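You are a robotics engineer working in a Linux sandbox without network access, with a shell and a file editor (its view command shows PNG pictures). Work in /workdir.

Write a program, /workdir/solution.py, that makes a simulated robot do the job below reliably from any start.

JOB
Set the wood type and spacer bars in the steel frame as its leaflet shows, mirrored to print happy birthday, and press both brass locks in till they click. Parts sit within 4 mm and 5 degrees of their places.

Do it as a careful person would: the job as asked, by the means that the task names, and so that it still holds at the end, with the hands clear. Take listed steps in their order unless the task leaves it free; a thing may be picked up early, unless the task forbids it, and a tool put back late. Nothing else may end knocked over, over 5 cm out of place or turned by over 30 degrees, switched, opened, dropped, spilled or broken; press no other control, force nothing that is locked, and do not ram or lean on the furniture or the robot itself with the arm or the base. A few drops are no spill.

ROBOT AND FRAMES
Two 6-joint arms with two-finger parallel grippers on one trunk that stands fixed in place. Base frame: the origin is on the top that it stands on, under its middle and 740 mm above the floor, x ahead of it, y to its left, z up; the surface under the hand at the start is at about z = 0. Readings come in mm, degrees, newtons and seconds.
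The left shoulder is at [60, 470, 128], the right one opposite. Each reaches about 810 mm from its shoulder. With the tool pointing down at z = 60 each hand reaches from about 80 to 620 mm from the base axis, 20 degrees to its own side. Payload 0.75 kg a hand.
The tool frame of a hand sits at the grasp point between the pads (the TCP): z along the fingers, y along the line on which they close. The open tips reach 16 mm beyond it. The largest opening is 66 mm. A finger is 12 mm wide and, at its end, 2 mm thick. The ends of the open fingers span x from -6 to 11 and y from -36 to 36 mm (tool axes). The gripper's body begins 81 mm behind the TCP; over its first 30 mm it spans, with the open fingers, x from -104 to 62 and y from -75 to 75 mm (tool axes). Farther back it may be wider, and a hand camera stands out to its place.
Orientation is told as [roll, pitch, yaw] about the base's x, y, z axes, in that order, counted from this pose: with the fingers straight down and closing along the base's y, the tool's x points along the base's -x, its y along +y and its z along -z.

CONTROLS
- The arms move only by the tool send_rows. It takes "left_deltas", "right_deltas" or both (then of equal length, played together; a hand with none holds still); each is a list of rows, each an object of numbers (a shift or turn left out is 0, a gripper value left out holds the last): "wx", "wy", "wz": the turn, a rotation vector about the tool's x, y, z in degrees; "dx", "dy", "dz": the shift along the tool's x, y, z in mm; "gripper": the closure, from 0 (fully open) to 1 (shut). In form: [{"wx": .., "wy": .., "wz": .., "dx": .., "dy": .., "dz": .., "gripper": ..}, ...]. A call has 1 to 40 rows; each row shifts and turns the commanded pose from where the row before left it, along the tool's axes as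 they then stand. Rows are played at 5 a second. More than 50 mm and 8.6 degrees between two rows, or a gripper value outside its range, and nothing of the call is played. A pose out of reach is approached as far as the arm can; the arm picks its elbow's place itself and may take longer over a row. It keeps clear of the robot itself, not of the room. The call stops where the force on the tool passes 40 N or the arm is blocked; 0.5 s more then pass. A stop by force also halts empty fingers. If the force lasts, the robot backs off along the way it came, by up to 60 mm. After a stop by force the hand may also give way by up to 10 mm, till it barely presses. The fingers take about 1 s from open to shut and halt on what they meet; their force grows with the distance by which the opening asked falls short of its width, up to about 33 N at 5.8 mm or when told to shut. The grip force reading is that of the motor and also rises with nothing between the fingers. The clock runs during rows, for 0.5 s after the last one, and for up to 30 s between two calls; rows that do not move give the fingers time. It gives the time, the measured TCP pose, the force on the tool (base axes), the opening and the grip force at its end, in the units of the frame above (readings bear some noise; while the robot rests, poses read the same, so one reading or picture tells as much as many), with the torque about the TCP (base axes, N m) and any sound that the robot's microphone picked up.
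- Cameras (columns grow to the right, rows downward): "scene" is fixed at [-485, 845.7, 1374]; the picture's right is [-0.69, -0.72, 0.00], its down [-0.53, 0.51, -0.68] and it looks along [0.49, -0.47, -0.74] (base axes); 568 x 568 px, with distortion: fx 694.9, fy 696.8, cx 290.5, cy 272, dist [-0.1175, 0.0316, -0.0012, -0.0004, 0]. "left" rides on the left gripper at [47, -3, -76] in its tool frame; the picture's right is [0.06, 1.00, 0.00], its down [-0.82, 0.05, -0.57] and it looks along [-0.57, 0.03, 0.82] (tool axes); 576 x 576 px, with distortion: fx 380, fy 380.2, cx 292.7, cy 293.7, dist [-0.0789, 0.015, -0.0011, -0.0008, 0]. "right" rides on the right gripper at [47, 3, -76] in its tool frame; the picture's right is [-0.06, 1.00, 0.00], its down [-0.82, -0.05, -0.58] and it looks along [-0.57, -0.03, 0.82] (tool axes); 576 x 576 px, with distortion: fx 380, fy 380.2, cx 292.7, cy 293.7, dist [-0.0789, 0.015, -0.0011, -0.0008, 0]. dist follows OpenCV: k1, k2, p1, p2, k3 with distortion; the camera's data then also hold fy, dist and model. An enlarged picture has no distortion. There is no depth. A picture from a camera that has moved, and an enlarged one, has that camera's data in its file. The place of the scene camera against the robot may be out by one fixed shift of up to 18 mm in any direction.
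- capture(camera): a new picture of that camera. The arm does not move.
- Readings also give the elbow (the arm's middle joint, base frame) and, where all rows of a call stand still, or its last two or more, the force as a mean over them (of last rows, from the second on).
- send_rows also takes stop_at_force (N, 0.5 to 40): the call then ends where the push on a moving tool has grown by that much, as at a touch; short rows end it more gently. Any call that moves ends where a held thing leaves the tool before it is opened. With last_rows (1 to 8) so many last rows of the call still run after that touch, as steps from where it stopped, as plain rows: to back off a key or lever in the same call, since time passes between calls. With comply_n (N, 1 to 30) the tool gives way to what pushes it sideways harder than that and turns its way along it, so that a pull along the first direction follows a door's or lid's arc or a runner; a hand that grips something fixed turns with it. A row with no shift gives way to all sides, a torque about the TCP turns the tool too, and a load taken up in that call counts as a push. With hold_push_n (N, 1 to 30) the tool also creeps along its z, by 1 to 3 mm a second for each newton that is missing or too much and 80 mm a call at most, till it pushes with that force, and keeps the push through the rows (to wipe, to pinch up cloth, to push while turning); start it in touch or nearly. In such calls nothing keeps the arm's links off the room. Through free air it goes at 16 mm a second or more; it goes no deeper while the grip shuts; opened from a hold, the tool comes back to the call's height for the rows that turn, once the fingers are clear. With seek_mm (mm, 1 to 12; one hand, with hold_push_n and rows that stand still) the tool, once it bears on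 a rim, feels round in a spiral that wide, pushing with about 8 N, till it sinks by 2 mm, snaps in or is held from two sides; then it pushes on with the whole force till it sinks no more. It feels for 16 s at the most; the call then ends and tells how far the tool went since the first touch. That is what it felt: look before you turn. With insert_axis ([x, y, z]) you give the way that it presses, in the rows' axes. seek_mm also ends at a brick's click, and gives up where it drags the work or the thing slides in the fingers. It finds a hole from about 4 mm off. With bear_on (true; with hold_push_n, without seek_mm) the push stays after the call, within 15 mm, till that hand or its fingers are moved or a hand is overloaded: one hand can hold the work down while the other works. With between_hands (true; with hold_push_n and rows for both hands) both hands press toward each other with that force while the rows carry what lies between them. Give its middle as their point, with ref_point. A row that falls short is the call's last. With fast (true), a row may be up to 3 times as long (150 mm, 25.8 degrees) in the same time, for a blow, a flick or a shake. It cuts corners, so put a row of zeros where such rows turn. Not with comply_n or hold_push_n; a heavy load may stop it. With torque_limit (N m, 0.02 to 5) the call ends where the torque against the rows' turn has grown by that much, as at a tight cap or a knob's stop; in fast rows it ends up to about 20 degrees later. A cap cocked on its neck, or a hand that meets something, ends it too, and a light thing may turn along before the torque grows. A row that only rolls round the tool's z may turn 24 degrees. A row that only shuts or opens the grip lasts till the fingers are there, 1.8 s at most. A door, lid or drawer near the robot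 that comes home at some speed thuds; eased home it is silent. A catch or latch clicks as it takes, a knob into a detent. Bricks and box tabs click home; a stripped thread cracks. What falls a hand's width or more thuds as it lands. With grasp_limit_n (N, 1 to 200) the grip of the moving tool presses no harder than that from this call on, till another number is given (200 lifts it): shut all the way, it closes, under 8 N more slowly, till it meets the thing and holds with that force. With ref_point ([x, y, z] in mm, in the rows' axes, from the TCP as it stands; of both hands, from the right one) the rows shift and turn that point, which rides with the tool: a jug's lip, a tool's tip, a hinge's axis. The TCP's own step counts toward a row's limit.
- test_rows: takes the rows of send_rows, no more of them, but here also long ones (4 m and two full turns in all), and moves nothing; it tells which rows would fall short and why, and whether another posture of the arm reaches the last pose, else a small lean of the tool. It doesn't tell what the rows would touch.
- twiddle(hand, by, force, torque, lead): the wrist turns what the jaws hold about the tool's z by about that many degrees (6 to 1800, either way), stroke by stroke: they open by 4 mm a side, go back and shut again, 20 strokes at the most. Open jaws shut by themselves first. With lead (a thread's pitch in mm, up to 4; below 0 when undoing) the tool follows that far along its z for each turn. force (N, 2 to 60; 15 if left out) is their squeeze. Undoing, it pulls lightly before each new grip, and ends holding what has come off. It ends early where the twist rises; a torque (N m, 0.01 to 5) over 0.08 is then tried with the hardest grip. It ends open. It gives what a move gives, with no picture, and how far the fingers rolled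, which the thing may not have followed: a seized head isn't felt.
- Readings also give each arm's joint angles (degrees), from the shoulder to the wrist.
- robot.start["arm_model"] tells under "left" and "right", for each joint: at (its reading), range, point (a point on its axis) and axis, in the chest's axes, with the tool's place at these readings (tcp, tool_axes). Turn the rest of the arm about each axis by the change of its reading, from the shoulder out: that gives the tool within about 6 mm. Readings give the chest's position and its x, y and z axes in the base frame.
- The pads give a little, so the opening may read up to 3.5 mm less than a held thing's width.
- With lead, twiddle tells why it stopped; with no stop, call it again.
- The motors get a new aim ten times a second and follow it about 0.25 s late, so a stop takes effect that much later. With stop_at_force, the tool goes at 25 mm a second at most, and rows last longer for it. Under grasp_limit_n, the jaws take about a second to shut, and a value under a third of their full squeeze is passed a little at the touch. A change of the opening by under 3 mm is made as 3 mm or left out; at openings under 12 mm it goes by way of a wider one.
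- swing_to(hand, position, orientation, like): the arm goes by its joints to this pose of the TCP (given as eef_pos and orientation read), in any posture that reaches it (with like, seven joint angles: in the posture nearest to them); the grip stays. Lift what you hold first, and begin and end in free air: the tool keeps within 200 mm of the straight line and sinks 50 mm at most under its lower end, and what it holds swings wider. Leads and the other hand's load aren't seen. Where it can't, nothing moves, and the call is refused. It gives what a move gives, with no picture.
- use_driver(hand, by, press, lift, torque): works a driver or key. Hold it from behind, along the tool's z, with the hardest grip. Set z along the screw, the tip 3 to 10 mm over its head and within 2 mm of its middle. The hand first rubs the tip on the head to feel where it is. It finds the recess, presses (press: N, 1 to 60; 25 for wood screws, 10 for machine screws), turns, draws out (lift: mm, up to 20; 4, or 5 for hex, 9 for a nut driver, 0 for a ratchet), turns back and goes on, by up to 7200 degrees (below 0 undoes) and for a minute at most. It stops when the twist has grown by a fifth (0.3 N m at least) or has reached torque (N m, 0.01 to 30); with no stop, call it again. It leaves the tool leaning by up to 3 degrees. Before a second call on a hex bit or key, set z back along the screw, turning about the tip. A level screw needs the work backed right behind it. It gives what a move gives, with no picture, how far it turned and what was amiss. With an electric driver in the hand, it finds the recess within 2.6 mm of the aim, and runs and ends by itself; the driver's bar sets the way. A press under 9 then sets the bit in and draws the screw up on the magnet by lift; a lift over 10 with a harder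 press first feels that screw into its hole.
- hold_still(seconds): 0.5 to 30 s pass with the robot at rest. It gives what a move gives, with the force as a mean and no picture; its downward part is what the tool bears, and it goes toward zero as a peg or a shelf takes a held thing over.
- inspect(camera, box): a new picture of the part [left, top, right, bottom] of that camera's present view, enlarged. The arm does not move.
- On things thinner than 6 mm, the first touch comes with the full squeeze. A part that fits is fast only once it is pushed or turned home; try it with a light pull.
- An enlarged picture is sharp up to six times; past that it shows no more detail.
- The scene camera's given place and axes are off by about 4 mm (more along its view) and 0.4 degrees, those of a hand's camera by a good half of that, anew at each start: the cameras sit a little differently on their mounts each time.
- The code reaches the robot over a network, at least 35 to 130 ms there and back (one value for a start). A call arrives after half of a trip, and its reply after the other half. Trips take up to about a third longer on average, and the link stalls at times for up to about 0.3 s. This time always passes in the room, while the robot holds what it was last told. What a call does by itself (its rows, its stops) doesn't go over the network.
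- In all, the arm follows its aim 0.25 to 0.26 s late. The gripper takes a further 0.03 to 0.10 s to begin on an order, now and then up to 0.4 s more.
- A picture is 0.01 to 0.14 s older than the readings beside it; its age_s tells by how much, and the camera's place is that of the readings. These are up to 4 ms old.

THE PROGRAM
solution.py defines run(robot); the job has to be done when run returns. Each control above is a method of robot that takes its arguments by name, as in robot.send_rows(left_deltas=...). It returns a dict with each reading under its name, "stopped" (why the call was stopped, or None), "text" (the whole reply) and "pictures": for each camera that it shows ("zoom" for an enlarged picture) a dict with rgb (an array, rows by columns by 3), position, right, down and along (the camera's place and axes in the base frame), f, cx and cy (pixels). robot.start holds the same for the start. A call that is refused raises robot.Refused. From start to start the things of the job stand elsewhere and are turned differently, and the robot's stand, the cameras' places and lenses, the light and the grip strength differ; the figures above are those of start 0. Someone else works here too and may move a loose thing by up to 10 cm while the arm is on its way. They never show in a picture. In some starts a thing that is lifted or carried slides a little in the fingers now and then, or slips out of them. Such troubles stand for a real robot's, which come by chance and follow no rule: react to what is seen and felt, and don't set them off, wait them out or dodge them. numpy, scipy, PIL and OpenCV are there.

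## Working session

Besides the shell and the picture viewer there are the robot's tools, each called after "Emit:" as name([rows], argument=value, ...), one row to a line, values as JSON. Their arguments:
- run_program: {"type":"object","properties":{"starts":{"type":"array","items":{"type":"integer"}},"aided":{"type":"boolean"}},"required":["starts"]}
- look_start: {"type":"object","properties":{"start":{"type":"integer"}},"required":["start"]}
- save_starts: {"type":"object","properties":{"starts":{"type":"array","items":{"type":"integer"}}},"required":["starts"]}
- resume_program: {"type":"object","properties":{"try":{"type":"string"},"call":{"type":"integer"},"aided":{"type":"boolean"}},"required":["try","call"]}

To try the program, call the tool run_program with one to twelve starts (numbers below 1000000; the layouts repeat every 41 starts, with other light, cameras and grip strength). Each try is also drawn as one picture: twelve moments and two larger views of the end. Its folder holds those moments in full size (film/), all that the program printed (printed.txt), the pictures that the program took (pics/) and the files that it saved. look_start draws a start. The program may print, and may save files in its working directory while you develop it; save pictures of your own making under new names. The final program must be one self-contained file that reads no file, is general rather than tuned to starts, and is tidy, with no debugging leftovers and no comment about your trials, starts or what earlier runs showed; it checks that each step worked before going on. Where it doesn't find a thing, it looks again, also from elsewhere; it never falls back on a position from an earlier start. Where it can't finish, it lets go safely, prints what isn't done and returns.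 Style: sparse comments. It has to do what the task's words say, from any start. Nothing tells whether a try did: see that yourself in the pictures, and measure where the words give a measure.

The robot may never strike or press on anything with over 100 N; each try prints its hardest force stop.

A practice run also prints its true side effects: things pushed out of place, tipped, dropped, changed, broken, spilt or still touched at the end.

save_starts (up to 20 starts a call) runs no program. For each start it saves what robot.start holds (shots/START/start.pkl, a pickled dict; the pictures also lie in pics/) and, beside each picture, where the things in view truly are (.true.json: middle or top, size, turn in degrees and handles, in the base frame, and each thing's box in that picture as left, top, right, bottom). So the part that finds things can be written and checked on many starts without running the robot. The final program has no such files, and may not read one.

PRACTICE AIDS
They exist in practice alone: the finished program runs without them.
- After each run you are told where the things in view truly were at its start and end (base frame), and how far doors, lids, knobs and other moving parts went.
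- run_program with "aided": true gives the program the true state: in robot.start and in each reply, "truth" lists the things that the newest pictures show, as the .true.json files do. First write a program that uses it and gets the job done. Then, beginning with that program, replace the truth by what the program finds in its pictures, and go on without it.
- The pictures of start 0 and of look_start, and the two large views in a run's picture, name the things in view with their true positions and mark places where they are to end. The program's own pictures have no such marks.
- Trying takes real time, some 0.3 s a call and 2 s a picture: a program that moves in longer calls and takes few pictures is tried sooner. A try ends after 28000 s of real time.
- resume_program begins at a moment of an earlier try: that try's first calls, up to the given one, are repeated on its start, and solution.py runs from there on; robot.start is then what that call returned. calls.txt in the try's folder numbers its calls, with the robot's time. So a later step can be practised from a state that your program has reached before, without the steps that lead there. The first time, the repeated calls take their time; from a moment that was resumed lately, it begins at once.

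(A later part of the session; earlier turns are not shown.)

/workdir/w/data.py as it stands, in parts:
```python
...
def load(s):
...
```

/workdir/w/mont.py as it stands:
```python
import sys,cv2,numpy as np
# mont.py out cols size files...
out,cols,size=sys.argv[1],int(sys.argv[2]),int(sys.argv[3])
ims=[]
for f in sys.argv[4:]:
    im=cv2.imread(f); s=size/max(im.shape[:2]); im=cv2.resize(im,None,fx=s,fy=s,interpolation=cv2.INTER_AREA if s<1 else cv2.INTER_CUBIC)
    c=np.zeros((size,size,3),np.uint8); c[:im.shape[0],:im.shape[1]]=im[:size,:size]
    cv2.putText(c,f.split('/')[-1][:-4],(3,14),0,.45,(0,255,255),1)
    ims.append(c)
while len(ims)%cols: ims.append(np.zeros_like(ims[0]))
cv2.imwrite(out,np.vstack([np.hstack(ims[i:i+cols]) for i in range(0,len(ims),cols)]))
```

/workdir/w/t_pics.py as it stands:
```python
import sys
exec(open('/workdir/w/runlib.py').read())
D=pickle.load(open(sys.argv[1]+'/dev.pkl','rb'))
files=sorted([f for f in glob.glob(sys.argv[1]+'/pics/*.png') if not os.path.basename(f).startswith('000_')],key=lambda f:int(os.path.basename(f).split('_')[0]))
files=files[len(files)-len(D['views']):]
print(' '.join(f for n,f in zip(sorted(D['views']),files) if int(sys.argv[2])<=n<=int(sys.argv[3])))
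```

```bash
cd /workdir/w; cat src/e_bench.py
```

```text
def octagon(x, y, apothem, top):
    return [(pose(Rz(a), (x, y, top / 2)), np.array([apothem, 0.415 * apothem, top / 2])) for a in (0, 45, 90, 135)]


ROBOT = octagon(0, 0, 55, 25) + octagon(0, 0, 30, 600)
for y in (-470, 470):
    ROBOT += octagon(60, y, 98, 14) + octagon(60, y, 68, 190)
TABLE = span(-400, 1200, -900, 900, -100, 0)


def aslant(attempt):
    """The side to look from: from above at first, then from another side each time."""
    return unit(np.array([np.cos(2.1 * attempt), np.sin(2.1 * attempt), 3])) if attempt else EYE[2]


class Obstacles:
    def __init__(self, boxes):
        T = np.array([b[0] for b in boxes])
        self.R, self.p, self.half = T[:, :3, :3], T[:, :3, 3], np.array([b[1] for b in boxes])

    def gaps(self, P, among=slice(None)):
        d = np.abs((P - self.p[among, None]) @ self.R[among]) - self.half[among, None]
        return norm(np.maximum(d, 0), axis=2) + np.minimum(d.max(2), 0)

    def clearance(self, P):
        mid = P.mean(0)
        near = self.gaps(mid[None])[:, 0] < norm(P - mid, axis=1).max() + 30
        return self.gaps(P, near).min() if near.any() else 30.0

    def room(self, T, opening, spare=5):
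        """How clear a hand is of everything; its body keeps some more distance than its fingers."""
        return min(self.clearance(apply(T, fingers(opening))), self.clearance(apply(T, BODY)) - spare)


class Bench:
    """What is known of the work place, and the ways to look at it and to move about in it."""

    def __init__(self, robot):
        self.robot = robot
        self.arms = [Arm(robot, "left"), Arm(robot, "right")]
        self.frame, self.slab = None, None
        self.things, self.placed = [], []
        self.active = None

    def leaflet(self):
        _, x1, y0, y1 = self.slab or (0, 480, -50, 50)
        return moved(pose(Ry(15), (x1 - 2, (y0 + y1) / 2, 0)), [span(0, 120, -217, 217, 0, 340)])

    def set_parts(self):
        return [Thing(t.part, self.frame @ t.T).box for t in self.placed]

    def obstacles(self, without=None):
        boxes = [TABLE, *ROBOT, *self.leaflet(), *[t.box for t in self.things if t is not without]]
        if self.slab:
            boxes += [span(*self.slab, 0, SLAB), *moved(self.frame, FRAME.solids), *self.set_parts()]
        else:
            boxes += [span(0, 700, -600, 600, 0, 35)]
        return Obstacles(boxes)

    def rests_at(self, xy):
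        """How a part may rest at a place: its lean, the ground's height, and how unsure that lean is."""
        x0, x1, y0, y1 = self.slab
        out = np.array([x0 - xy[0], xy[0] - x1, y0 - xy[1], xy[1] - y1])
        rests = [(EYE, SLAB, 1.0)] * int(out.max() < 14) + [(EYE, 0.0, 1.0)] * int(out.max() > 0)
        if out.max() < 28:
            rests += [((Ry(-22), Ry(22), Rx(22), Rx(-22))[k], 5.5, 5.0) for k in np.flatnonzero(out > -12)]
        return rests

    def use(self, arm):
        """Clears the middle of the other arm."""
        if self.active is not arm:
            self.active = other = self.arms[arm.side > 0]
            self.travel(other, pose(DOWN, (250, other.side * 340, 230)))
            self.active = arm

    def routes(self, arm, T, opening):
        """Lists of joint waypoints from here to T that keep the hand and its load clear."""
        goal = arm.reaches(T)
        if goal is None:
            return
        obstacles, here = self.obstacles(), arm.tool(arm.goal)
        load = apply(inv(arm.held.G), arm.held.part.rim[0]) if arm.held else np.zeros((1, 3))

        def room(q):
            T = arm.tool(q)
            return min(obstacles.room(T, max(opening, arm.opening)), obstacles.clearance(apply(T, load)))

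        def lifted(T, z, reach=None):
            p = T[:3, 3] if reach is None else arm.shoulder + reach * unit((T[:3, 3] - arm.shoulder) * (1, 1, 0))
            return arm.reaches(pose(T[:3, :3], (*p[:2], max(z, T[2, 3]))))

        hubs = [arm.reaches(pose(Rz(arm.side * a) @ DOWN, (300, arm.side * 230, z))) for z in (120, 190) for a in (0, -90, 90)]
        ways = [[]] + [[lifted(here, z), lifted(T, z)] for z in (100, 140, 200)]
        ways += [[lifted(here, z), lifted(here, z, 330), *via, lifted(T, z, 330), lifted(T, z)]
                 for via in [[]] + [[hub] for hub in hubs] for z in (110, 190)]
        first, last, tight = room(arm.goal), room(goal), []
        for way in ways:
            qs = [arm.goal] + [q for q in way if q is not None] + [goal]
            path = np.vstack([np.linspace(a, b, int(np.abs(b - a) @ (0.5, 0.5, 0.4, 0.2, 0.2, 0.1)) + 2) for a, b in zip(qs, qs[1:])])
            gone = np.minimum(first - 1 + 0.8 * np.abs(path - path[0]).sum(1), last - 1 + 0.8 * np.abs(path - goal).sum(1))
            worst = min(room(q) - min(18, need) for q, need in zip(path, gone))
            if worst >= 0:
                yield arm.swings(qs[1:])
            elif worst > -13:
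                tight.append((-worst, qs[1:]))
        for _, qs in sorted(tight, key=lambda t: t[0]):
            yield arm.swings(qs)

    def route(self, arm, T, opening, onward=()):
        """The first route that the robot accepts, as well as the poses to be taken after it."""
        for qs in itertools.islice(self.routes(arm, T, opening), 8):
            objection = arm.objection(qs[::len(qs) // 30 + 1] + qs[-1:] + [arm.joints(T) for T in onward])
            if objection is None:
                return qs
            if "no clear posture" in objection:
                break
        return None

    def travel(self, arm, T, opening=None):
        self.use(arm)
        qs = self.route(arm, T, opening or 0)
        if qs is None:
            raise Mishap("no clear way for the arm")
        arm.follow(qs, [] if opening is None else [(0, opening)], fast=True)
        if norm(arm.T[:3, 3] - T[:3, 3]) > 20:
            raise Mishap("the arm did not get through")

    def outlooks(self, arm, point, far, toward=EYE[2]):
        """Hand poses from which the camera sees a point from about the given side, best first."""
        ray = arm.mount[:3, :3] @ unit(np.array([0, -0.28, 1]))
        found = []
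        for yaw, tilt in itertools.product(range(0, 360, 15), range(-30, 31, 10)):
            R = Rz(yaw) @ Ry(tilt) @ DOWN
            T = pose(R, point - R @ (far * ray + arm.mount[:3, 3]))
            q = arm.reaches(T, 4)
            if q is not None and abs(q[3]) < 80:
                found.append((angle(-R @ ray, toward) + 0.03 * np.abs(q - arm.q).sum(), T))
        obstacles = self.obstacles()
        return ((cost, T) for cost, T in sorted(found, key=lambda f: f[0]) if obstacles.room(T, 66) > 15)

    def look(self, arm, point, far, toward=EYE[2]):
        for _, T in itertools.islice(self.outlooks(arm, point, far, toward), 0, 60, 3):
            try:
                self.travel(arm, T, None if arm.held else 66)
                return arm.view()
            except Mishap:
                if arm.lost:
                    raise
        return None

    def nearest_arm(self, p):
        return self.arms[int(p[1] < 0)]

    def calibrate(self, arm, attempt):
        """Learns from several pictures of the frame where the hand and its camera truly are. Tells whether they agree."""
        s = arm.side
        arm.forget()
        guesses = [(300, 0), (320, 110 * s), (320, -90 * s), (220, 0), (400, 0)]
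        for guess in ([] if self.frame is None else [self.frame[:2, 3]]) + guesses:
            view = self.look(arm, np.array([guess[0], guess[1] + 30 * s, 20]), 310 - 20 * attempt, aslant(attempt))
            fit = view and search_frame(view, guess)
            if fit and fit.quality > 0.5 and len(fit.match) > 130:
                break
        else:
            return False
        if self.frame is None:
            self.frame = level(fit.T, SLAB)
        tips = []
        for step in ((0, 60, 130, -90, 0), (0, 40, 120, 0, 0), (0, 30, 120, 90, 25), (0, -20, 95, 90, 25), None):
            if fit.quality > 0.5:
                A = adjoint(inv(fit.T) @ view.T)
                tips.append(find_fingers(view, arm))
                arm.learn(arm.q, self.frame @ inv(fit.T) @ view.T, A.T @ fit.info @ A / 10)
            if step is None:
                break
            x, y, z, yaw, tilt = step
            T = self.frame @ pose(Rz(s * yaw) @ Ry(tilt) @ DOWN, (x, s * y, z + 12 * attempt))
            self.travel(arm, next(M @ T for M in (shift(y=s * d) for d in range(0, 200, 20)) if arm.reaches(M @ T, 5) is not None))
            view = arm.view()
            fit = max(search_frame(view, self.frame[:2, 3], 40), track(view, FRAME, self.frame, doubt(9, 9, 9, 3, 3, 3), spread=3.0),
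                      key=lambda f: f.score)
        arm.mount = shift(*-np.median(tips, 0)) @ arm.mount
        return (arm.solve() < 15).sum() >= 4

    def align(self):
        """Turns and shifts all that was learnt so that the two shoulders stand where they truly do."""
        left, right = feet = [arm.shoulder + arm.x[6:9] * (1, 1, 0) for arm in self.arms]
        yaw = np.degrees(np.arctan2(*(left - right)[:2]))
        M = shift(*(self.arms[0].shoulder + self.arms[1].shoulder) / 2) @ pose(Rz(yaw)) @ shift(*-(left + right) / 2)
        self.frame = M @ self.frame
        for arm, foot in zip(self.arms, feet):
            arm.x[0] -= arm.side * yaw
            arm.x[6:8] = (apply(M, foot) - arm.shoulder)[:2]

    def measure_slab(self, views):
        """The slab's sides are where grey turns to the table's colour."""
        centre, reach, mm = self.frame[:2, 3], 560, 2.0
        sums, counts = 0, 0
        for view in views:
            plan = Plan(view, centre, SLAB, reach, mm)
            red = plan.warp(view.log[..., 0] - view.log[..., 1])
            xy = np.dstack(np.meshgrid(*[np.arange(plan.size) * mm] * 2)) + plan.origin
            good = cv2.erode(plan.free, np.ones((7, 7))) * (norm(xy - view.eye[:2], axis=2) < 260)
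            slopes = np.array([cv2.Sobel(red, -1, 1, 0, ksize=5), cv2.Sobel(red, -1, 0, 1, ksize=5)])
            sums, counts = sums + np.tanh(slopes / 4) * good, counts + good
        slopes, offsets = sums / np.maximum(counts, 1), np.arange(plan.size) * mm - reach
        sides = []
        for axis, (length, across) in enumerate(zip(SLAB_SIZE, (380, 120))):
            band, n = np.abs(offsets) < across, round(length / mm)
            profile = slopes[0][band].sum(0) if axis == 0 else slopes[1][:, band].sum(1)
            under_frame = (offsets[:-n] < -OUTER[axis]) & (offsets[n:] > OUTER[axis])
            low = centre[axis] + offsets[((profile[n:] - profile[:-n]) * under_frame).argmax()]
            sides += [low, low + length]
        self.slab = tuple(sides)

    def notice(self, view, centre, reach, target=None):
        """Brings the list of loose things up to date from a picture."""
        for box in [*ROBOT, *self.leaflet(), *moved(self.frame, [span(-82, 82, -98, 98, 0, RIM)]), *self.set_parts()]:
            view.cover(view.free, corners(box))
        finder = Finder(view, centre, reach, self.rests_at)
        kept = []
        for thing in self.things:
            P = apply(thing.T, thing.part.rim[0])
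            others = [t.box for t in self.things if t is not thing]
            inside = (np.abs(finder.flat(P) - finder.size / 2) < finder.size / 2 - 8).all(1)
            shown = (view.sees(P) & inside & ~hidden(P, view.eye, others)).mean()
            settled = thing.sure and thing is not target
            least = 0.4 * min(thing.score, 150) if settled else -45
            if shown > 0.8 and (not thing.likely or finder.confirm(thing, others).score < least):
                continue
            kept.append(thing)
            if settled:
                finder.erase(thing)
        seeds = [target.p] if target and target.part.kind != "bar" else []
        found = [t for t in finder.everything(target is not None, seeds) if -30 < t.p[0] < 640 and abs(t.p[1]) < 580
                 and norm((t.p - self.nearest_arm(t.p).shoulder)[:2]) > 115]
        for thing in found:
            ray = view.eye - thing.p
            sunk = min(ground for _, ground, _ in self.rests_at(thing.p)) - corners(thing.box)[:, 2].min() - 0.7
            thing.T = shift(*ray / ray[2] * np.clip(sunk, 0, 3)) @ thing.T
            thing.close = norm(ray) < 210 and thing.whole > 0.9
        if target in kept:
            least = 0.5 * target.score / max(target.strength, 1)
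            found = [t for t in found if not t.overlaps(target) or t.whole > 0.6 and t.score > least]
            kept = [t for t in kept if t is not target or not any(f.overlaps(target) for f in found)]
        self.things = []
        for thing in sorted(kept + found, key=lambda t: -t.strength * (2 if t.close and t in found else 1)):
            if not any(thing.overlaps(t) for t in self.things):
                self.things.append(thing)
        return [t for t in found if t in self.things]

    def survey_views(self, arm, attempt=0):
        for x, y in ((470, 90), (470, 310), (310, 390), (140, 320), (100, 150), (290, 200)):
            view = self.look(arm, np.array([x, arm.side * y, 20.0]), 300, aslant(attempt))
            if view:
                yield view

    def explore(self):
        for attempt in range(4):
            self.frame = None
            if all(self.calibrate(arm, attempt) for arm in self.arms):
                break
        else:
            raise Failure("the steel frame cannot be made out")
        self.align()
        views = [view for arm in self.arms[::-1] for view in self.survey_views(arm)]
        self.measure_slab(views)
        for view in views:
            self.notice(view, view.eye, 250)
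```

Emit:
save_starts(starts=[124])

```text
shots/124: start.pkl, pics/000_scene.true.json, pics/000_right.true.json, pics/000_left.true.json
```

```bash
cd /workdir/w; python3 - <<'E'
import json
d=json.load(open('../shots/124/pics/000_scene.true.json'))
for t in (d if isinstance(d,list) else d.get('things',d)):
    print({k:v for k,v in t.items() if k!='box'})
E
R=../runs/038_start124; F=$(python3 t_pics.py $R 200 272); echo $F; python3 mont.py /tmp/m.png 5 380 $(echo $F | cut -d' ' -f1-20)
```

```text
{'name': 'steel type frame', 'centre': [325.0, 0.0, 17.0], 'size': [192.0, 161.0, 15.0], 'yaw': -90.0, 'tilt': 0, 'foot_top_z': [9.0, 24.0]}
{'name': 'flower block', 'centre': [495.0, 111.0, 21.0], 'size': [28.0, 34.0, 23.0], 'yaw': -96.0, 'tilt': 0, 'foot_top_z': [9.0, 32.0]}
{'name': 'letter h block', 'centre': [226.0, -286.0, 21.0], 'size': [22.0, 34.0, 23.0], 'yaw': 58.0, 'tilt': 0, 'foot_top_z': [9.0, 32.0]}
{'name': 'letter a block', 'centre': [255.0, 411.0, 17.0], 'size': [24.0, 34.0, 23.0], 'yaw': -177.0, 'tilt': 23, 'foot_top_z': [0.0, 35.0]}
{'name': 'letter p block', 'centre': [444.0, -205.0, 21.0], 'size': [20.0, 34.0, 23.0], 'yaw': 153.0, 'tilt': 0, 'foot_top_z': [9.0, 32.0]}
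{'name': 'letter p block', 'centre': [233.0, 332.0, 21.0], 'size': [20.0, 34.0, 23.0], 'yaw': 84.0, 'tilt': 0, 'foot_top_z': [9.0, 32.0]}
{'name': 'letter y block', 'centre': [166.0, -175.0, 10.0], 'size': [20.0, 34.0, 23.0], 'yaw': 174.0, 'tilt': 90, 'foot_top_z': [0.0, 21.0]}
{'name': 'flower block', 'centre': [469.0, 200.0, 21.0], 'size': [28.0, 34.0, 23.0], 'yaw': 30.0, 'tilt': 0, 'foot_top_z': [9.0, 32.0]}
{'name': 'letter b block', 'centre': [285.0, -256.0, 21.0], 'size': [21.0, 34.0, 23.0], 'yaw': -129.0, 'tilt': 0, 'foot_top_z': [9.0, 32.0]}
{'name': 'letter i block', 'centre': [502.0, -135.0, 21.0], 'size': [12.0, 34.0, 23.0], 'yaw': 64.0, 'tilt': 0, 'foot_top_z': [9.0, 32.0]}
{'name': 'letter r block', 'centre': [488.0, -55.0, 21.0], 'size': [22.0, 34.0, 23.0], 'yaw': 51.0, 'tilt': 0, 'foot_top_z': [9.0, 32.0]}
{'name': 'letter t block', 'centre': [117.0, 185.0, 12.0], 'size': [19.0, 34.0, 23.0], 'yaw': -66.0, 'tilt': 0, 'foot_top_z': [0.0, 23.0]}
{'name': 'letter h block', 'centre': [439.0, -124.0, 21.0], 'size': [22.0, 34.0, 23.0], 'yaw': -89.0, 'tilt': 0, 'foot_top_z': [9.0, 32.0]}
{'name': 'letter d block', 'centre': [198.0, 393.0, 21.0], 'size': [22.0, 34.0, 23.0], 'yaw': 34.0, 'tilt': 0, 'foot_top_z': [9.0, 32.0]}
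{'name': 'letter a block', 'centre': [302.0, -313.0, 21.0], 'size': [24.0, 34.0, 23.0], 'yaw': 102.0, 'tilt': 0, 'foot_top_z': [9.0, 32.0]}
{'name': 'letter y block', 'centre': [344.0, 288.0, 21.0], 'size': [20.0, 34.0, 23.0], 'yaw': 15.0, 'tilt': 0, 'foot_top_z': [9.0, 32.0]}
../runs/038_start124/pics/239_left.png ../runs/038_start124/pics/241_left.png ../runs/038_start124/pics/244_left.png ../runs/038_start124/pics/246_left.png ../runs/038_start124/pics/254_right.png ../runs/038_start124/pics/257_left.png ../runs/038_start124/pics/259_left.png ../runs/038_start124/pics/261_left.png ../runs/038_start124/pics/264_left.png ../runs/038_start124/pics/267_left.png ../runs/038_start124/pics/270_left.png ../runs/038_start124/pics/273_left.png ../runs/038_start124/pics/276_right.png ../runs/038_start124/pics/279_right.png ../runs/038_start124/pics/281_right.png ../runs/038_start124/pics/284_right.png ../runs/038_start124/pics/287_right.png ../runs/038_start124/pics/290_right.png ../runs/038_start124/pics/293_left.png ../runs/038_start124/pics/297_right.png ../runs/038_start124/pics/300_left.png ../runs/038_start124/pics/302_left.png ../runs/038_start124/pics/309_left.png ../runs/038_start124/pics/314_left.png ../runs/038_start124/pics/316_left.png
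```

View /tmp/m.png

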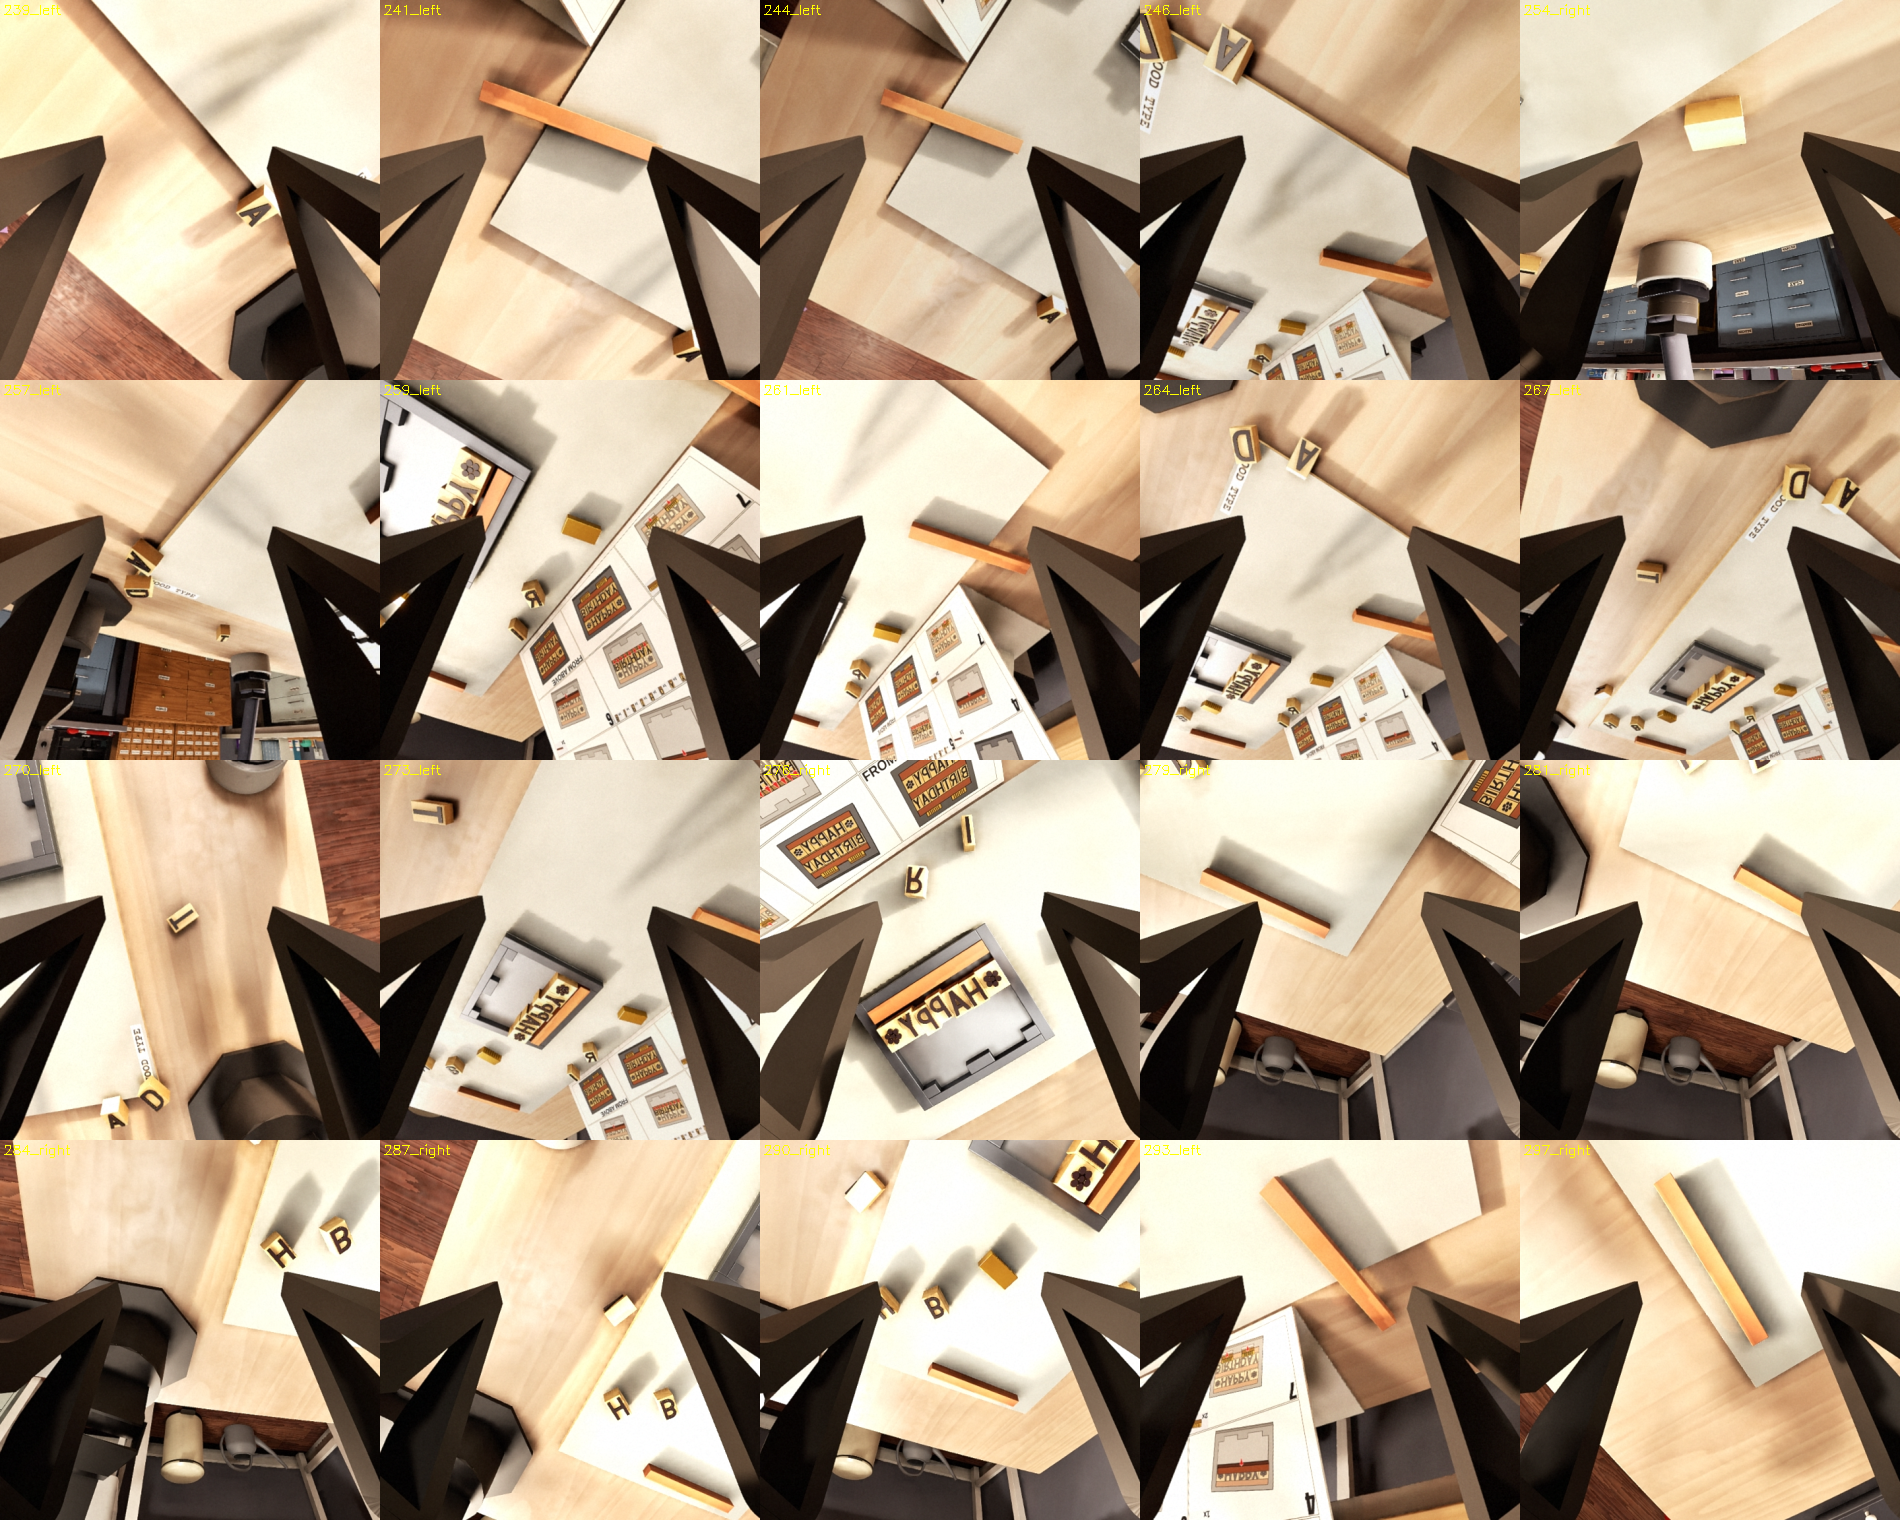

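```bash
cd /workdir/w; cat runlib.py t_insp.py; cat lib.py | head -60; cat src/c_view.py
```

```text
exec(open('/workdir/w/lib.py').read())
import pickle,json,glob,os
from PIL import Image
class R0:
    Refused=Exception
    def __init__(s,start): s.start=start
def load_run(d,upto=None):
    D=pickle.load(open(d+'/dev.pkl','rb'))
    files=sorted([f for f in glob.glob(d+'/pics/*.png') if not os.path.basename(f).startswith('000_')],key=lambda f:int(os.path.basename(f).split('_')[0]))
    files=files[len(files)-len(D['views']):]
    out={}
    for (n,v),f in list(zip(sorted(D["views"].items()),files))[:upto]:
        j=json.load(open(f[:-3]+'json'));j['rgb']=np.array(Image.open(f).convert('RGB'))
        V=View(j,v['T']);V.tool=v['tool'];V.open=V.free.copy();V.state=v['state'];V.file=f;V.op=v['op'];V.arm=v['arm']
        for P in finger_points(v['op'],1.0): V.cover(V.free,apply(V.tool,P))
        out[n]=V
    return out,D['moves']
_d=open('/workdir/w/dev.py').read()
exec(_d[_d.index('def freeze'):_d.index('VIEWS=')]);exec(_d[_d.index('def desc'):_d.index('def instrument')])
def offline(S):
    if isinstance(S,str): S=pickle.load(open(S,'rb'))
    job=Job(R0({f'{n}_{k}':v for n,s in(('left',1),('right',-1)) for k,v in dict(orientation=[0,0,0],eef_pos=[300,200*s,200],opening=66).items()}));thaw(job,S);return job
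exec(open('runlib.py').read())
import re
from multiprocessing import Pool
def events(d):
    for l in open(d+'/log.txt'):
        m=re.search(r'\[(\d+)\] inspect (\w+)@(\[.*?\]) (-?\d+)/(-?\d+) -> (.*)',l)
        if m: yield int(m[1]),m[2],np.array(eval(m[3]),float),m[6].split(' whole')[0].strip()
def one(d):
    V,_=load_run(d);out=[];last=0;k=0
    for n,name,p,res in events(d):
        ns=[i for i in V if last<i<=n];last=n;k+=1
        ns=ns[-2:] if res=='None' else ns[-1:]
        ns=[i for i in ns if norm(V[i].eye-p)<250][-1:]
        plain=not name.endswith('_') and name!='bar' and res.startswith(name+'@')
        if not ns or k>60 or (plain or name=='lock_' and res.startswith('lock_')) and k%5: continue
        v=copy.copy(V[ns[0]]);v.free=v.free.copy();job=offline(v.state)
        t=min(job.things,key=lambda t:norm(t.p-p),default=None)
        if t is None or norm(t.p-p)>3: continue
        before=list(job.things)
        found=job.notice(v,t.p,150 if t.part.kind=='bar' else 100,t)
        s=next((f for f in found if f.overlaps(t)),None)
        out.append(dict(d=d[8:],n=ns[0],target=desc(t),logged=res,seen=s and desc(s),T=s and s.T,score=s and s.score,name=s and s.part.name,
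            extra=[desc(f) for f in found if not any(f.overlaps(b) for b in before)]))
    return out
if __name__=='__main__':
    R=sum(Pool(2).map(one,sorted(glob.glob('../runs/028_*')+glob.glob('../runs/03[25]_*')),1),[])
    pickle.dump(R,open(sys.argv[1],'wb'));print(len(R))
import glob,pickle,sys,time,json
for f in sorted(glob.glob('/workdir/w/src/*.py')): exec(compile(open(f).read(),f,'exec'))
np.set_printoptions(precision=2,suppress=True,linewidth=200)
def jts(r,h): return np.delete(np.array(r[h+'_joint angles']),2)
def draw(view,shape,T,im,fit=None,col=(0,255,0)):
    seen=fit.seen if fit else ~hidden(shape.P,apply(inv(T),view.eye),shape.solids)
    k=im.shape[0]/576
    for i,(u,v) in enumerate(view.project(apply(T,shape.P[seen]))):
        m=fit.match[i] if fit else 1
        if abs(u)<2000 and abs(v)<2000: cv2.circle(im,(round((u+.5)*k-.5),round((v+.5)*k-.5)),1,(255*(1-m),255*m,0) if fit else col,-1)
def save(ims,cols,name='/workdir/w/a.png'):
    ims=list(ims);ims+=[ims[0]*0]*(-len(ims)%cols)
    cv2.imwrite(name,np.vstack([np.hstack(ims[i:i+cols]) for i in range(0,len(ims),cols)])[...,::-1])


def finger_points(opening, grow=0.0):
    """The corners of the two fingers in the tool frame."""
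    out = []
    for s in (-1, 1):
        out.append(np.array([(x, s * (opening / 2 + y), 16 - d)
                             for d in (-grow, 85) for x in (-1.5 - grow - 0.17 * d, 8.6 + grow + 0.24 * d)
                             for y in (0.04 * d - grow, 1.5 + grow + 0.32 * d)]))
    return out


def sample(im, uv, mode=cv2.INTER_LINEAR):
    flat = uv.reshape(-1, uv.shape[-2], 2).astype(np.float32)
    return cv2.remap(im, flat, None, mode).reshape(uv.shape[:-1] + im.shape[2:])


class View:
    """An undistorted picture and the pose T of its camera."""

    def __init__(self, pic, T):
        self.T, self.f, self.c = T, pic["f"], np.array([pic["cx"], pic["cy"]])
        self.K = np.array([[self.f, 0, self.c[0]], [0, self.f, self.c[1]], [0, 0, 1]])
        lens = self.K.copy()
        lens[1, 1] = pic.get("fy", self.f)
        self.rgb = cv2.undistort(np.ascontiguousarray(pic["rgb"]), lens, np.array(pic.get("dist", [0.0] * 5)), None, self.K)
        self.log = cv2.GaussianBlur(np.log(self.rgb.astype(np.float32) + 25), (0, 0), 0.7)
        self.free = self.all()

    def all(self):
        return np.pad(np.ones(np.subtract(self.rgb.shape[:2], 6), np.uint8), 3)

    def unmasked(self):
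        view = copy.copy(self)
        view.free = self.all()
        return view

    @property
    def eye(self):
        return self.T[:3, 3]

    def pixels(self, Pc):
        return Pc[..., :2] / np.maximum(Pc[..., 2:], 5) * self.f + self.c

    def project(self, P):
        return self.pixels(apply(inv(self.T), P))

    def cover(self, mask, P, value=0):
        """Paints over the hull of some points."""
        Pc = apply(inv(self.T), P)
        front, back = Pc[Pc[:, 2] >= 6], Pc[Pc[:, 2] < 6]
        cuts = [a + (b - a) * (a[2] - 6) / (a[2] - b[2]) for a in front for b in back]
        if len(front):
            cv2.fillConvexPoly(mask, cv2.convexHull(np.round(self.pixels(np.array([*front, *cuts]))).astype(np.int32)), value)

    def sees(self, P):
        return sample(self.free, self.project(P)[None], cv2.INTER_NEAREST)[0] > 0

    def letter_match(self, part, T):
        """How well a block's face shows its letter at each of the poses T, and how much of it shows."""
        uv = self.project(part.face @ T[:, :3, :3].transpose(0, 2, 1) + T[:, None, :3, 3])
        seen = sample(self.free, uv, cv2.INTER_NEAREST)
        a, b = (unit(seen * (m - ((m * seen).sum(1) / (seen.sum(1) + 1e-6))[:, None]))
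                for m in (sample(self.log, uv) @ (-2, 0, 1), part.pattern))
        return (a * b).sum(1), seen.mean(1)

    def bar_slide(self, T, others=(), held_at=None):
        """How far along its length a bar lies from T, judged by where its colour ends."""
        half, slides = PARTS["bar"].half, [0]
        for s in (-1, 1):
            u = np.arange(20 if held_at is None else min(20, s * held_at - 5), 130, 0.5)
            P = apply(T, grid((-3, 0, 3), s * u, half[2:] + 0.5))
            red = sample(self.log, self.project(P)[None])[0] @ (2, -2.8, 0.8)
            red[~self.sees(P) | hidden(P, self.eye, others)] = np.nan
            line = np.convolve(red.reshape(3, -1).mean(0), np.ones(4) / 4, "valid")
            inner, outer = line[:-5], line[5:]
            fall = np.nan_to_num(inner - outer)
            ends = (fall > 0.12) & (outer < 0.6 * np.fmin.accumulate(inner)) & (np.cumsum(inner > 0) > 36)
            slides += [s * (u[4 + k + fall[k:k + 8].argmax()] - half[1]) for k in np.flatnonzero(ends)[:1]]
        return max(slides, key=abs)

    def edge_offsets(self, uv, t, sigma):
        """How far from each point, across its edge, the picture has an edge, and how clear that is."""
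        n = t[:, ::-1] * (1, -1)
        s = np.arange(-int(2 * sigma) - 2, int(2 * sigma) + 2.1, 0.5)
        Q = uv[:, None] + n[:, None] * s[:, None]
        line = sum(sample(self.log, Q + t[:, None] * k) for k in (-1.5, 0, 1.5)) / 3
        free = sample(self.free, Q, cv2.INTER_NEAREST)
        G = norm(line[:, 4:] - line[:, :-4], axis=2)
        a, b, c = G[:, :-2], G[:, 1:-1], G[:, 2:]
        peak = np.tanh(b / 0.25) * (b >= a) * (b > c) * free[:, 5:-1] * free[:, 1:-5]
        k = (peak * np.exp(-0.5 * (s[3:-3] / sigma) ** 2)).argmax(1)
        a, b, c, peak = (m[np.arange(len(k)), k] for m in (a, b, c, peak))
        return n, s[3:-3][k] + 0.25 * (a - c) / np.minimum(a - 2 * b + c, -1e-6) * (peak > 0), peak

    def fit(self, shape, T, cov, sigmas=(4, 2.5, 1.5, 1), others=(), mean=None):
        """Moves a shape from T onto the picture's edges; cov is the doubt of mean, in the shape's axes."""
        mean, prior = T if mean is None else mean, inv(cov)
        seen = ~hidden(shape.P, apply(inv(T), self.eye), shape.solids) & ~hidden(apply(T, shape.P), self.eye, others)
        seen &= self.sees(apply(T, shape.P))
        P, D = shape.P[seen], shape.D[seen]
        if len(P) < 8:
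            return Fit(T, np.zeros((6, 6)), seen, np.zeros(len(P)))
        for sigma in sigmas:
            M = inv(self.T) @ T
            Pc = apply(M, P)
            uv = self.pixels(Pc)
            n, r, clear = self.edge_offsets(uv, unit(self.pixels(Pc + 0.5 * D @ M[:3, :3].T) - uv), sigma)
            g = (np.column_stack([n, -(n * Pc[:, :2]).sum(1) / Pc[:, 2]]) * self.f / Pc[:, 2:]) @ M[:3, :3]
            J = np.hstack([g, np.radians(np.cross(P, g))])
            pull, x = prior @ untwist(inv(mean) @ T), np.zeros(6)
            for _ in range(4):
                w = clear * np.exp(-0.5 * (r / sigma) ** 2) / (1 + (2 * (r - J @ x) / sigma) ** 2) / sigma ** 2
                info = J.T @ (J * w[:, None])
                x = np.linalg.solve(info + prior, J.T @ (w * r) - pull)
            T = T @ twist(x)
        return Fit(T, info, seen, clear * np.exp(-0.5 * ((r - J @ x) / sigma) ** 2))


class Fit:
    def __init__(self, T, info, seen, match):
        self.T, self.info, self.seen, self.match = T, info, seen, match
        self.quality, self.score = match.sum() / (len(match) + 5), (match - 0.35).sum()


def doubt(*sigmas):
    return np.diag(np.square(np.array(sigmas, float)))


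class Plan:
    """A view laid out flat on the level z around a centre, with maps of its edges by direction."""

    def __init__(self, view, centre, z, reach, mm):
        self.view, self.z, self.mm = view, z, mm
        self.size = 2 * int(reach / mm) + 1
        self.origin = np.asarray(centre[:2], float) - mm * (self.size // 2)
        W = inv(view.T)
        self.H = view.K @ np.column_stack([W[:3, 0] * mm, W[:3, 1] * mm, apply(W, (*self.origin, z))])
        blur = 0.4 * mm * view.f / norm(view.eye - (*centre[:2], z))
        self.free = self.warp(view.free, cv2.INTER_NEAREST)
        soft = cv2.GaussianBlur(self.warp(cv2.GaussianBlur(view.log, (0, 0), blur)), (0, 0), 0.7)
        gx, gy = cv2.Sobel(soft, -1, 1, 0) / 8, cv2.Sobel(soft, -1, 0, 1) / 8
        xx, xy, yy = ((a * b).sum(2) for a, b in ((gx, gx), (gx, gy), (gy, gy)))
        clear = np.tanh(np.sqrt(xx + yy) / 0.07) * cv2.erode(self.free, np.ones((3, 3))) / (xx + yy + 1e-9)
        self.maps = []
        for a in np.arange(8) * np.pi / 4:
            agree = np.maximum((xx - yy) * np.cos(a) + 2 * xy * np.sin(a), 0) * clear
            self.maps.append(agree.astype(np.float32))

    def warp(self, im, mode=cv2.INTER_LINEAR):
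        return cv2.warpPerspective(im, self.H, (self.size,) * 2, flags=mode | cv2.WARP_INVERSE_MAP)

    def flat(self, P):
        eye = self.view.eye
        xy = eye[:2] + (P[..., :2] - eye[:2]) * (self.z - eye[2]) / (P[..., 2:] - eye[2])
        return (xy - self.origin) / self.mm

    def edges(self, P, D):
        """Places and map numbers of edge points."""
        uv = self.flat(P)
        t = self.flat(P + D) - uv
        return uv, np.round(np.arctan2(t[..., 0], -t[..., 1]) / (np.pi / 8)).astype(int) % 8


def search_frame(view, guess, reach=130):
    """The frame's pose in a view whose camera pose is still rough."""
    plan = Plan(view, guess, SLAB + RIM, reach + 150, 2.0)
    maps = [cv2.GaussianBlur(m, (0, 0), 0.8) for m in plan.maps]
    n, found = int(reach / 2), []
    for yaw, z in itertools.product(range(-20, 21, 4), (-15, 0, 15)):
        T = pose(Rz(yaw), (*guess[:2], SLAB + z))
        keep = ~hidden(FRAME.P, apply(inv(T), view.eye), FRAME.solids)
        uv, k = plan.edges(apply(T, FRAME.P[keep][::2]), FRAME.D[keep][::2] @ T[:3, :3].T)
        uv = np.clip(np.round(uv).astype(int), n, plan.size - n - 1)
        score = sum(maps[c][v - n:v + n + 1, u - n:u + n + 1] for (u, v), c in zip(uv, k)) / len(k)
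        i, j = np.unravel_index(score.argmax(), score.shape)
        found.append((score.max(), shift(2 * (j - n), 2 * (i - n)) @ T))
    fits = []
    for _, T in sorted(found, key=lambda f: -f[0])[:6]:
        for sigmas in ((6, 5, 4, 3), (3, 2, 1.5, 1, 1)):
            fit = view.fit(FRAME, T, doubt(20, 20, 20, 5, 5, 5), sigmas)
            T = fit.T
        fits.append(fit)
    return max(fits, key=lambda f: f.score)


def track(view, shape, T, cov, others=(), spread=2.0):
    """A shape's pose in a view, near T."""
    starts = spread * np.array([(0, 0, 0), (1, 1, 0), (1, -1, 0), (-1, 1, 0), (-1, -1, 0), (0, 0, 1), (0, 0, -1)])
    sigmas = max(3, spread * view.f / norm(view.eye - T[:3, 3])), 3, 2, 1.5, 1
    fits = [view.fit(shape, T @ shift(*d), cov, sigmas, others, T) for d in starts]
    return max(fits, key=lambda f: f.score)
```

```bash
cd /workdir/w; cat dev.py; ls; ls ../runs | wc -l; du -sh ../runs
```

```text
import pickle,copyreg,time,os,sys,traceback
np.set_printoptions(precision=1,suppress=True,linewidth=200)
def _part(n): return PARTS[n]
class Spy:
    def __init__(s,r): s.r=r;s.n=0;s.Refused=r.Refused;s.start=r.start;s.t=r.start.get('t',0)
    def __getattr__(s,k):
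        f=getattr(s.r,k)
        def g(**kw):
            s.n+=1;out=f(**kw);s.t=out.get('t',s.t)
            if out.get('stopped'): print('  STOP',s.n,out['stopped'])
            for key in out:
                if 'sound' in key or 'hear' in key: print('  SOUND',s.n,key,out[key])
            return out
        return g
def freeze(job):
    def th(t): return None if t is None else {**t.__dict__,'part':t.part.name,'slot':None if t.slot is None else SLOTS.index(t.slot)}
    d={k:v for k,v in job.__dict__.items() if k in('frame','slab','tried','astray')}
    return dict(d=d,things=[th(t) for t in job.things],placed=[th(t) for t in job.placed],active=job.active and job.active.name,
      missing=[p.name for p in job.missing],strays=[job.things.index(t) for t in job.strays if t in job.things],clicked=[job.placed.index(t) for t in job.clicked],unfelt=job.unfelt is not None,
      arms=[{**{k:v for k,v in a.__dict__.items() if k not in('robot','reply')},'held':a.held and dict(part=a.held.part.name,G=a.held.G,width=a.held.width,rest=a.held.rest),'lost':th(getattr(a,'lost',None))} for a in job.arms])
def thaw(job,S):
    def th(d):
        if d is None: return None
        t=Thing(PARTS[d['part']],d['T']);t.__dict__.update({k:v for k,v in d.items() if k!='part'});t.slot=None if t.slot is None else SLOTS[t.slot];return t
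    job.__dict__.update(S['d']);job.things=[th(d) for d in S['things']];job.placed=[th(d) for d in S['placed']]
    for t,s in zip(job.placed,SLOTS): t.slot=t.slot or s
    job.missing=[PARTS[n] for n in S.get('missing',[])];job.strays=[job.things[i] for i in S.get('strays',[])];job.clicked=[job.placed[i] for i in S.get('clicked',[])]
    job.unfelt=job.placed[-1] if S.get('unfelt') else None
    for a,d in zip(job.arms,S['arms']): 
        a.__dict__.update(d);a.lost=th(d.get('lost'));h=d['held']
        if h: a.held=Grasp(a,Thing(PARTS[h['part']],np.eye(4)),np.eye(4),h.get('G',h.get('T')),66);a.held.rest=h.get('rest');a.held.thing.score=150
    job.active=next((a for a in job.arms if a.name==S['active']),None)
VIEWS={};MOVES=[]
def desc(t): return f'{t.part.name}{"" if t.upright else "_"}@{t.p.round().astype(int).tolist()} {t.score:.0f}/{t.lead:.0f}'
def instrument(job,spy):
    def wrap(cls,name,post):
        f=getattr(cls,name)
        def g(self,*a,**k):
            out=f(self,*a,**k);post(self,out,*a,**k);return out
        setattr(cls,name,g)
    def pv(arm,v): VIEWS[spy.n]=dict(T=v.T,tool=v.tool,op=arm.opening,arm=arm.name,state=freeze(job));v.n=spy.n
    wrap(Arm,'view',pv)
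    f0=Arm.follow
    def fo(arm,qs,*a,**k):
        g0,a0=arm.goal,arm.q;out=f0(arm,qs,*a,**k);MOVES.append((spy.n,arm.name,g0,a0,np.array(qs),arm.q,k.get('touching',False),arm.held is not None));return out
    Arm.follow=fo
    wrap(Job,'inspect',lambda j,o,t,g:print(f'  [{spy.n}] inspect',desc(t),'->',o and desc(o)+' whole %.2f'%o.whole))
    wrap(Job,'pick',lambda j,o,g:print(f'  [{spy.n}] pick',g.arm.name,o,'open %.1f/%.1f'%(g.arm.opening,g.width),'tilt %.0f'%np.degrees(np.arcsin(g.T[2,0])),'q',g.arm.q.round(),'' if g.rest is None else f'rest {g.rest[:3,3]}'))
    def ps(j,o,a):
        j.F=o[1];print(f'  [{spy.n}] sight F',untwist(o[1]),a.held and f'G {untwist(inv(pose(leaning(a.side,25)))@pose(a.held.G[:3,:3]))[3:]} pad {apply(a.held.G,(3.8,0,11))}')
    wrap(Job,'sight',ps)
    wrap(Job,'measure',lambda j,o,v,F,t:(o is not None and (not o or t is j.placed[-1] or np.abs(error(t)[[0,1,5]]).max()>1.7 and t.slot.p[0]>j.placed[-1].slot.p[0] or VERBOSE)) and print('      meas',t.part.name,o,error(t)[[0,1,5]],'q%.2f'%t.quality,'slide %.1f'%t.slide if t.part.kind=='bar' else ''))
    wrap(Job,'stroke',lambda j,o,s,*a:print(f'  [{spy.n}] stroke',len(s),j.active.name,np.array(o)))
    wrap(Job,'stray_in',lambda j,o,v,F,p,*a:print(f'  [{spy.n}] stray_in',p.name,o and (desc(o),o.T[2,:3].round(2),round(o.quality,2))))
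    def pg(arm,o,path,*a,touching=False,**k):
        F=getattr(job,'F',None)
        if touching and F is not None and not np.isscalar(path[-1]) and norm(path[-1][:2,3]-F[:2,3])<105:
            slot=job.next_slot()
            M=(lambda T:untwist(inv(F@slot.T)@T@inv(arm.held.G))) if arm.held and slot else (lambda T:apply(inv(F)@T,(0,0,16)))
            print('     ',M(path[-1]).round(1),'->',M(arm.T).round(1),'' if arm.held else arm.reply[arm.name+'_wrist_force'])
    wrap(Arm,'glide',pg)
VERBOSE=False
class Until(Exception): pass
def run(robot):
    if QUIET: OUT=sys.stdout;LOG=sys.stdout=open('log.txt','w')
    spy=Spy(robot);job=Job(spy);instrument(job,spy)
    try:
        if RESUME:
            S=pickle.load(open(RESUME,'rb'));thaw(job,S);spy.n=S['n']
            if 'INJECT' in globals(): INJECT(job,spy)
        else:
            job.explore();print('frame',untwist(job.frame));print('slab',np.array(job.slab),[desc(t) for t in job.things],'cpu %.0f'%time.process_time())
        if 'SETUP' in globals(): SETUP(job)
        adv=job.advance;seen=set()
        def advance():
            i=len(job.placed)+len(job.clicked)
            if i not in seen: pickle.dump({**freeze(job),'n':spy.n},open(f'state{i}.pkl','wb'))
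            seen.add(i)
            print('== step',i,'call',spy.n,'t',spy.t,'cpu %.0f'%time.process_time())
            if i>=UNTIL: raise Until()
            adv()
        job.advance=advance
        try: job.work();job.withdraw();print('DONE t',spy.t,job.shortcomings())
        except Until: pass
        except Exception: traceback.print_exc(file=sys.stdout,limit=-4);job.withdraw();print('FAILED t',spy.t,job.shortcomings())
        if EXTRA: EXTRA(job,spy)
    except Exception: traceback.print_exc(file=sys.stdout,limit=-4)
    finally:
        pickle.dump(dict(views=VIEWS,moves=MOVES),open('dev.pkl','wb'));sys.stdout.flush()
        if QUIET: LOG.close();sys.stdout=OUT;L=open('log.txt').read().splitlines();print('\n'.join(([l for l in L if l.startswith('Trying') or 'STOP' in l or 'SOUND' in l and 'snap' not in l][:8]+[l for l in L if l.startswith('==')][-1:]+L[-1:])))
a.png
bars.pkl
bars_held.pkl
base.py
bound.pkl
build.py
cal.pkl
cal1.pkl
cal1.py
cal2.py
cfg.py
cfg_faults.py
collect1.py
data.py
dev.py
e1.py
ed.py
ends.pkl
ev.pkl
fing.py
fing2.py
fing3.py
insp_new.pkl
insp_old.pkl
kin.py
last.sh
lib.py
meas.pkl
mont.py
oracle.py
plan.png
plan.py
play.npy
probe.py
probe2.py
runlib.py
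src
src_023
src_027
src_028
src_031
src_032
src_035
src_036
src_037
src_038
stats.py
t
t1.py
t2.py
t3.py
t_84.py
t_84b.py
t_84c.py
t_a.py
t_bars.py
t_bars2.py
t_bars3.py
t_bars4.py
t_bars5.py
t_bars6.py
t_cal.py
t_cal2.py
t_cmp.py
t_col.py
t_col2.py
t_ends.py
t_ends2.py
t_eval.py
t_eval2.py
t_find.py
t_geo.py
t_glyph.py
t_hb.py
t_hb2.py
t_insp.py
t_lock.py
t_meas.py
t_mv.py
t_o.py
t_o2.py
t_pics.py
t_plan.py
t_play.py
t_prof.py
t_reach.py
t_rep.py
t_sl.py
t_slab.py
t_stray.py
t_surv.py
t_tip.py
t_trust.py
t_x.py
unused.py
vis.py
x1.py
x_short.py
157
7.1G	../runs
```

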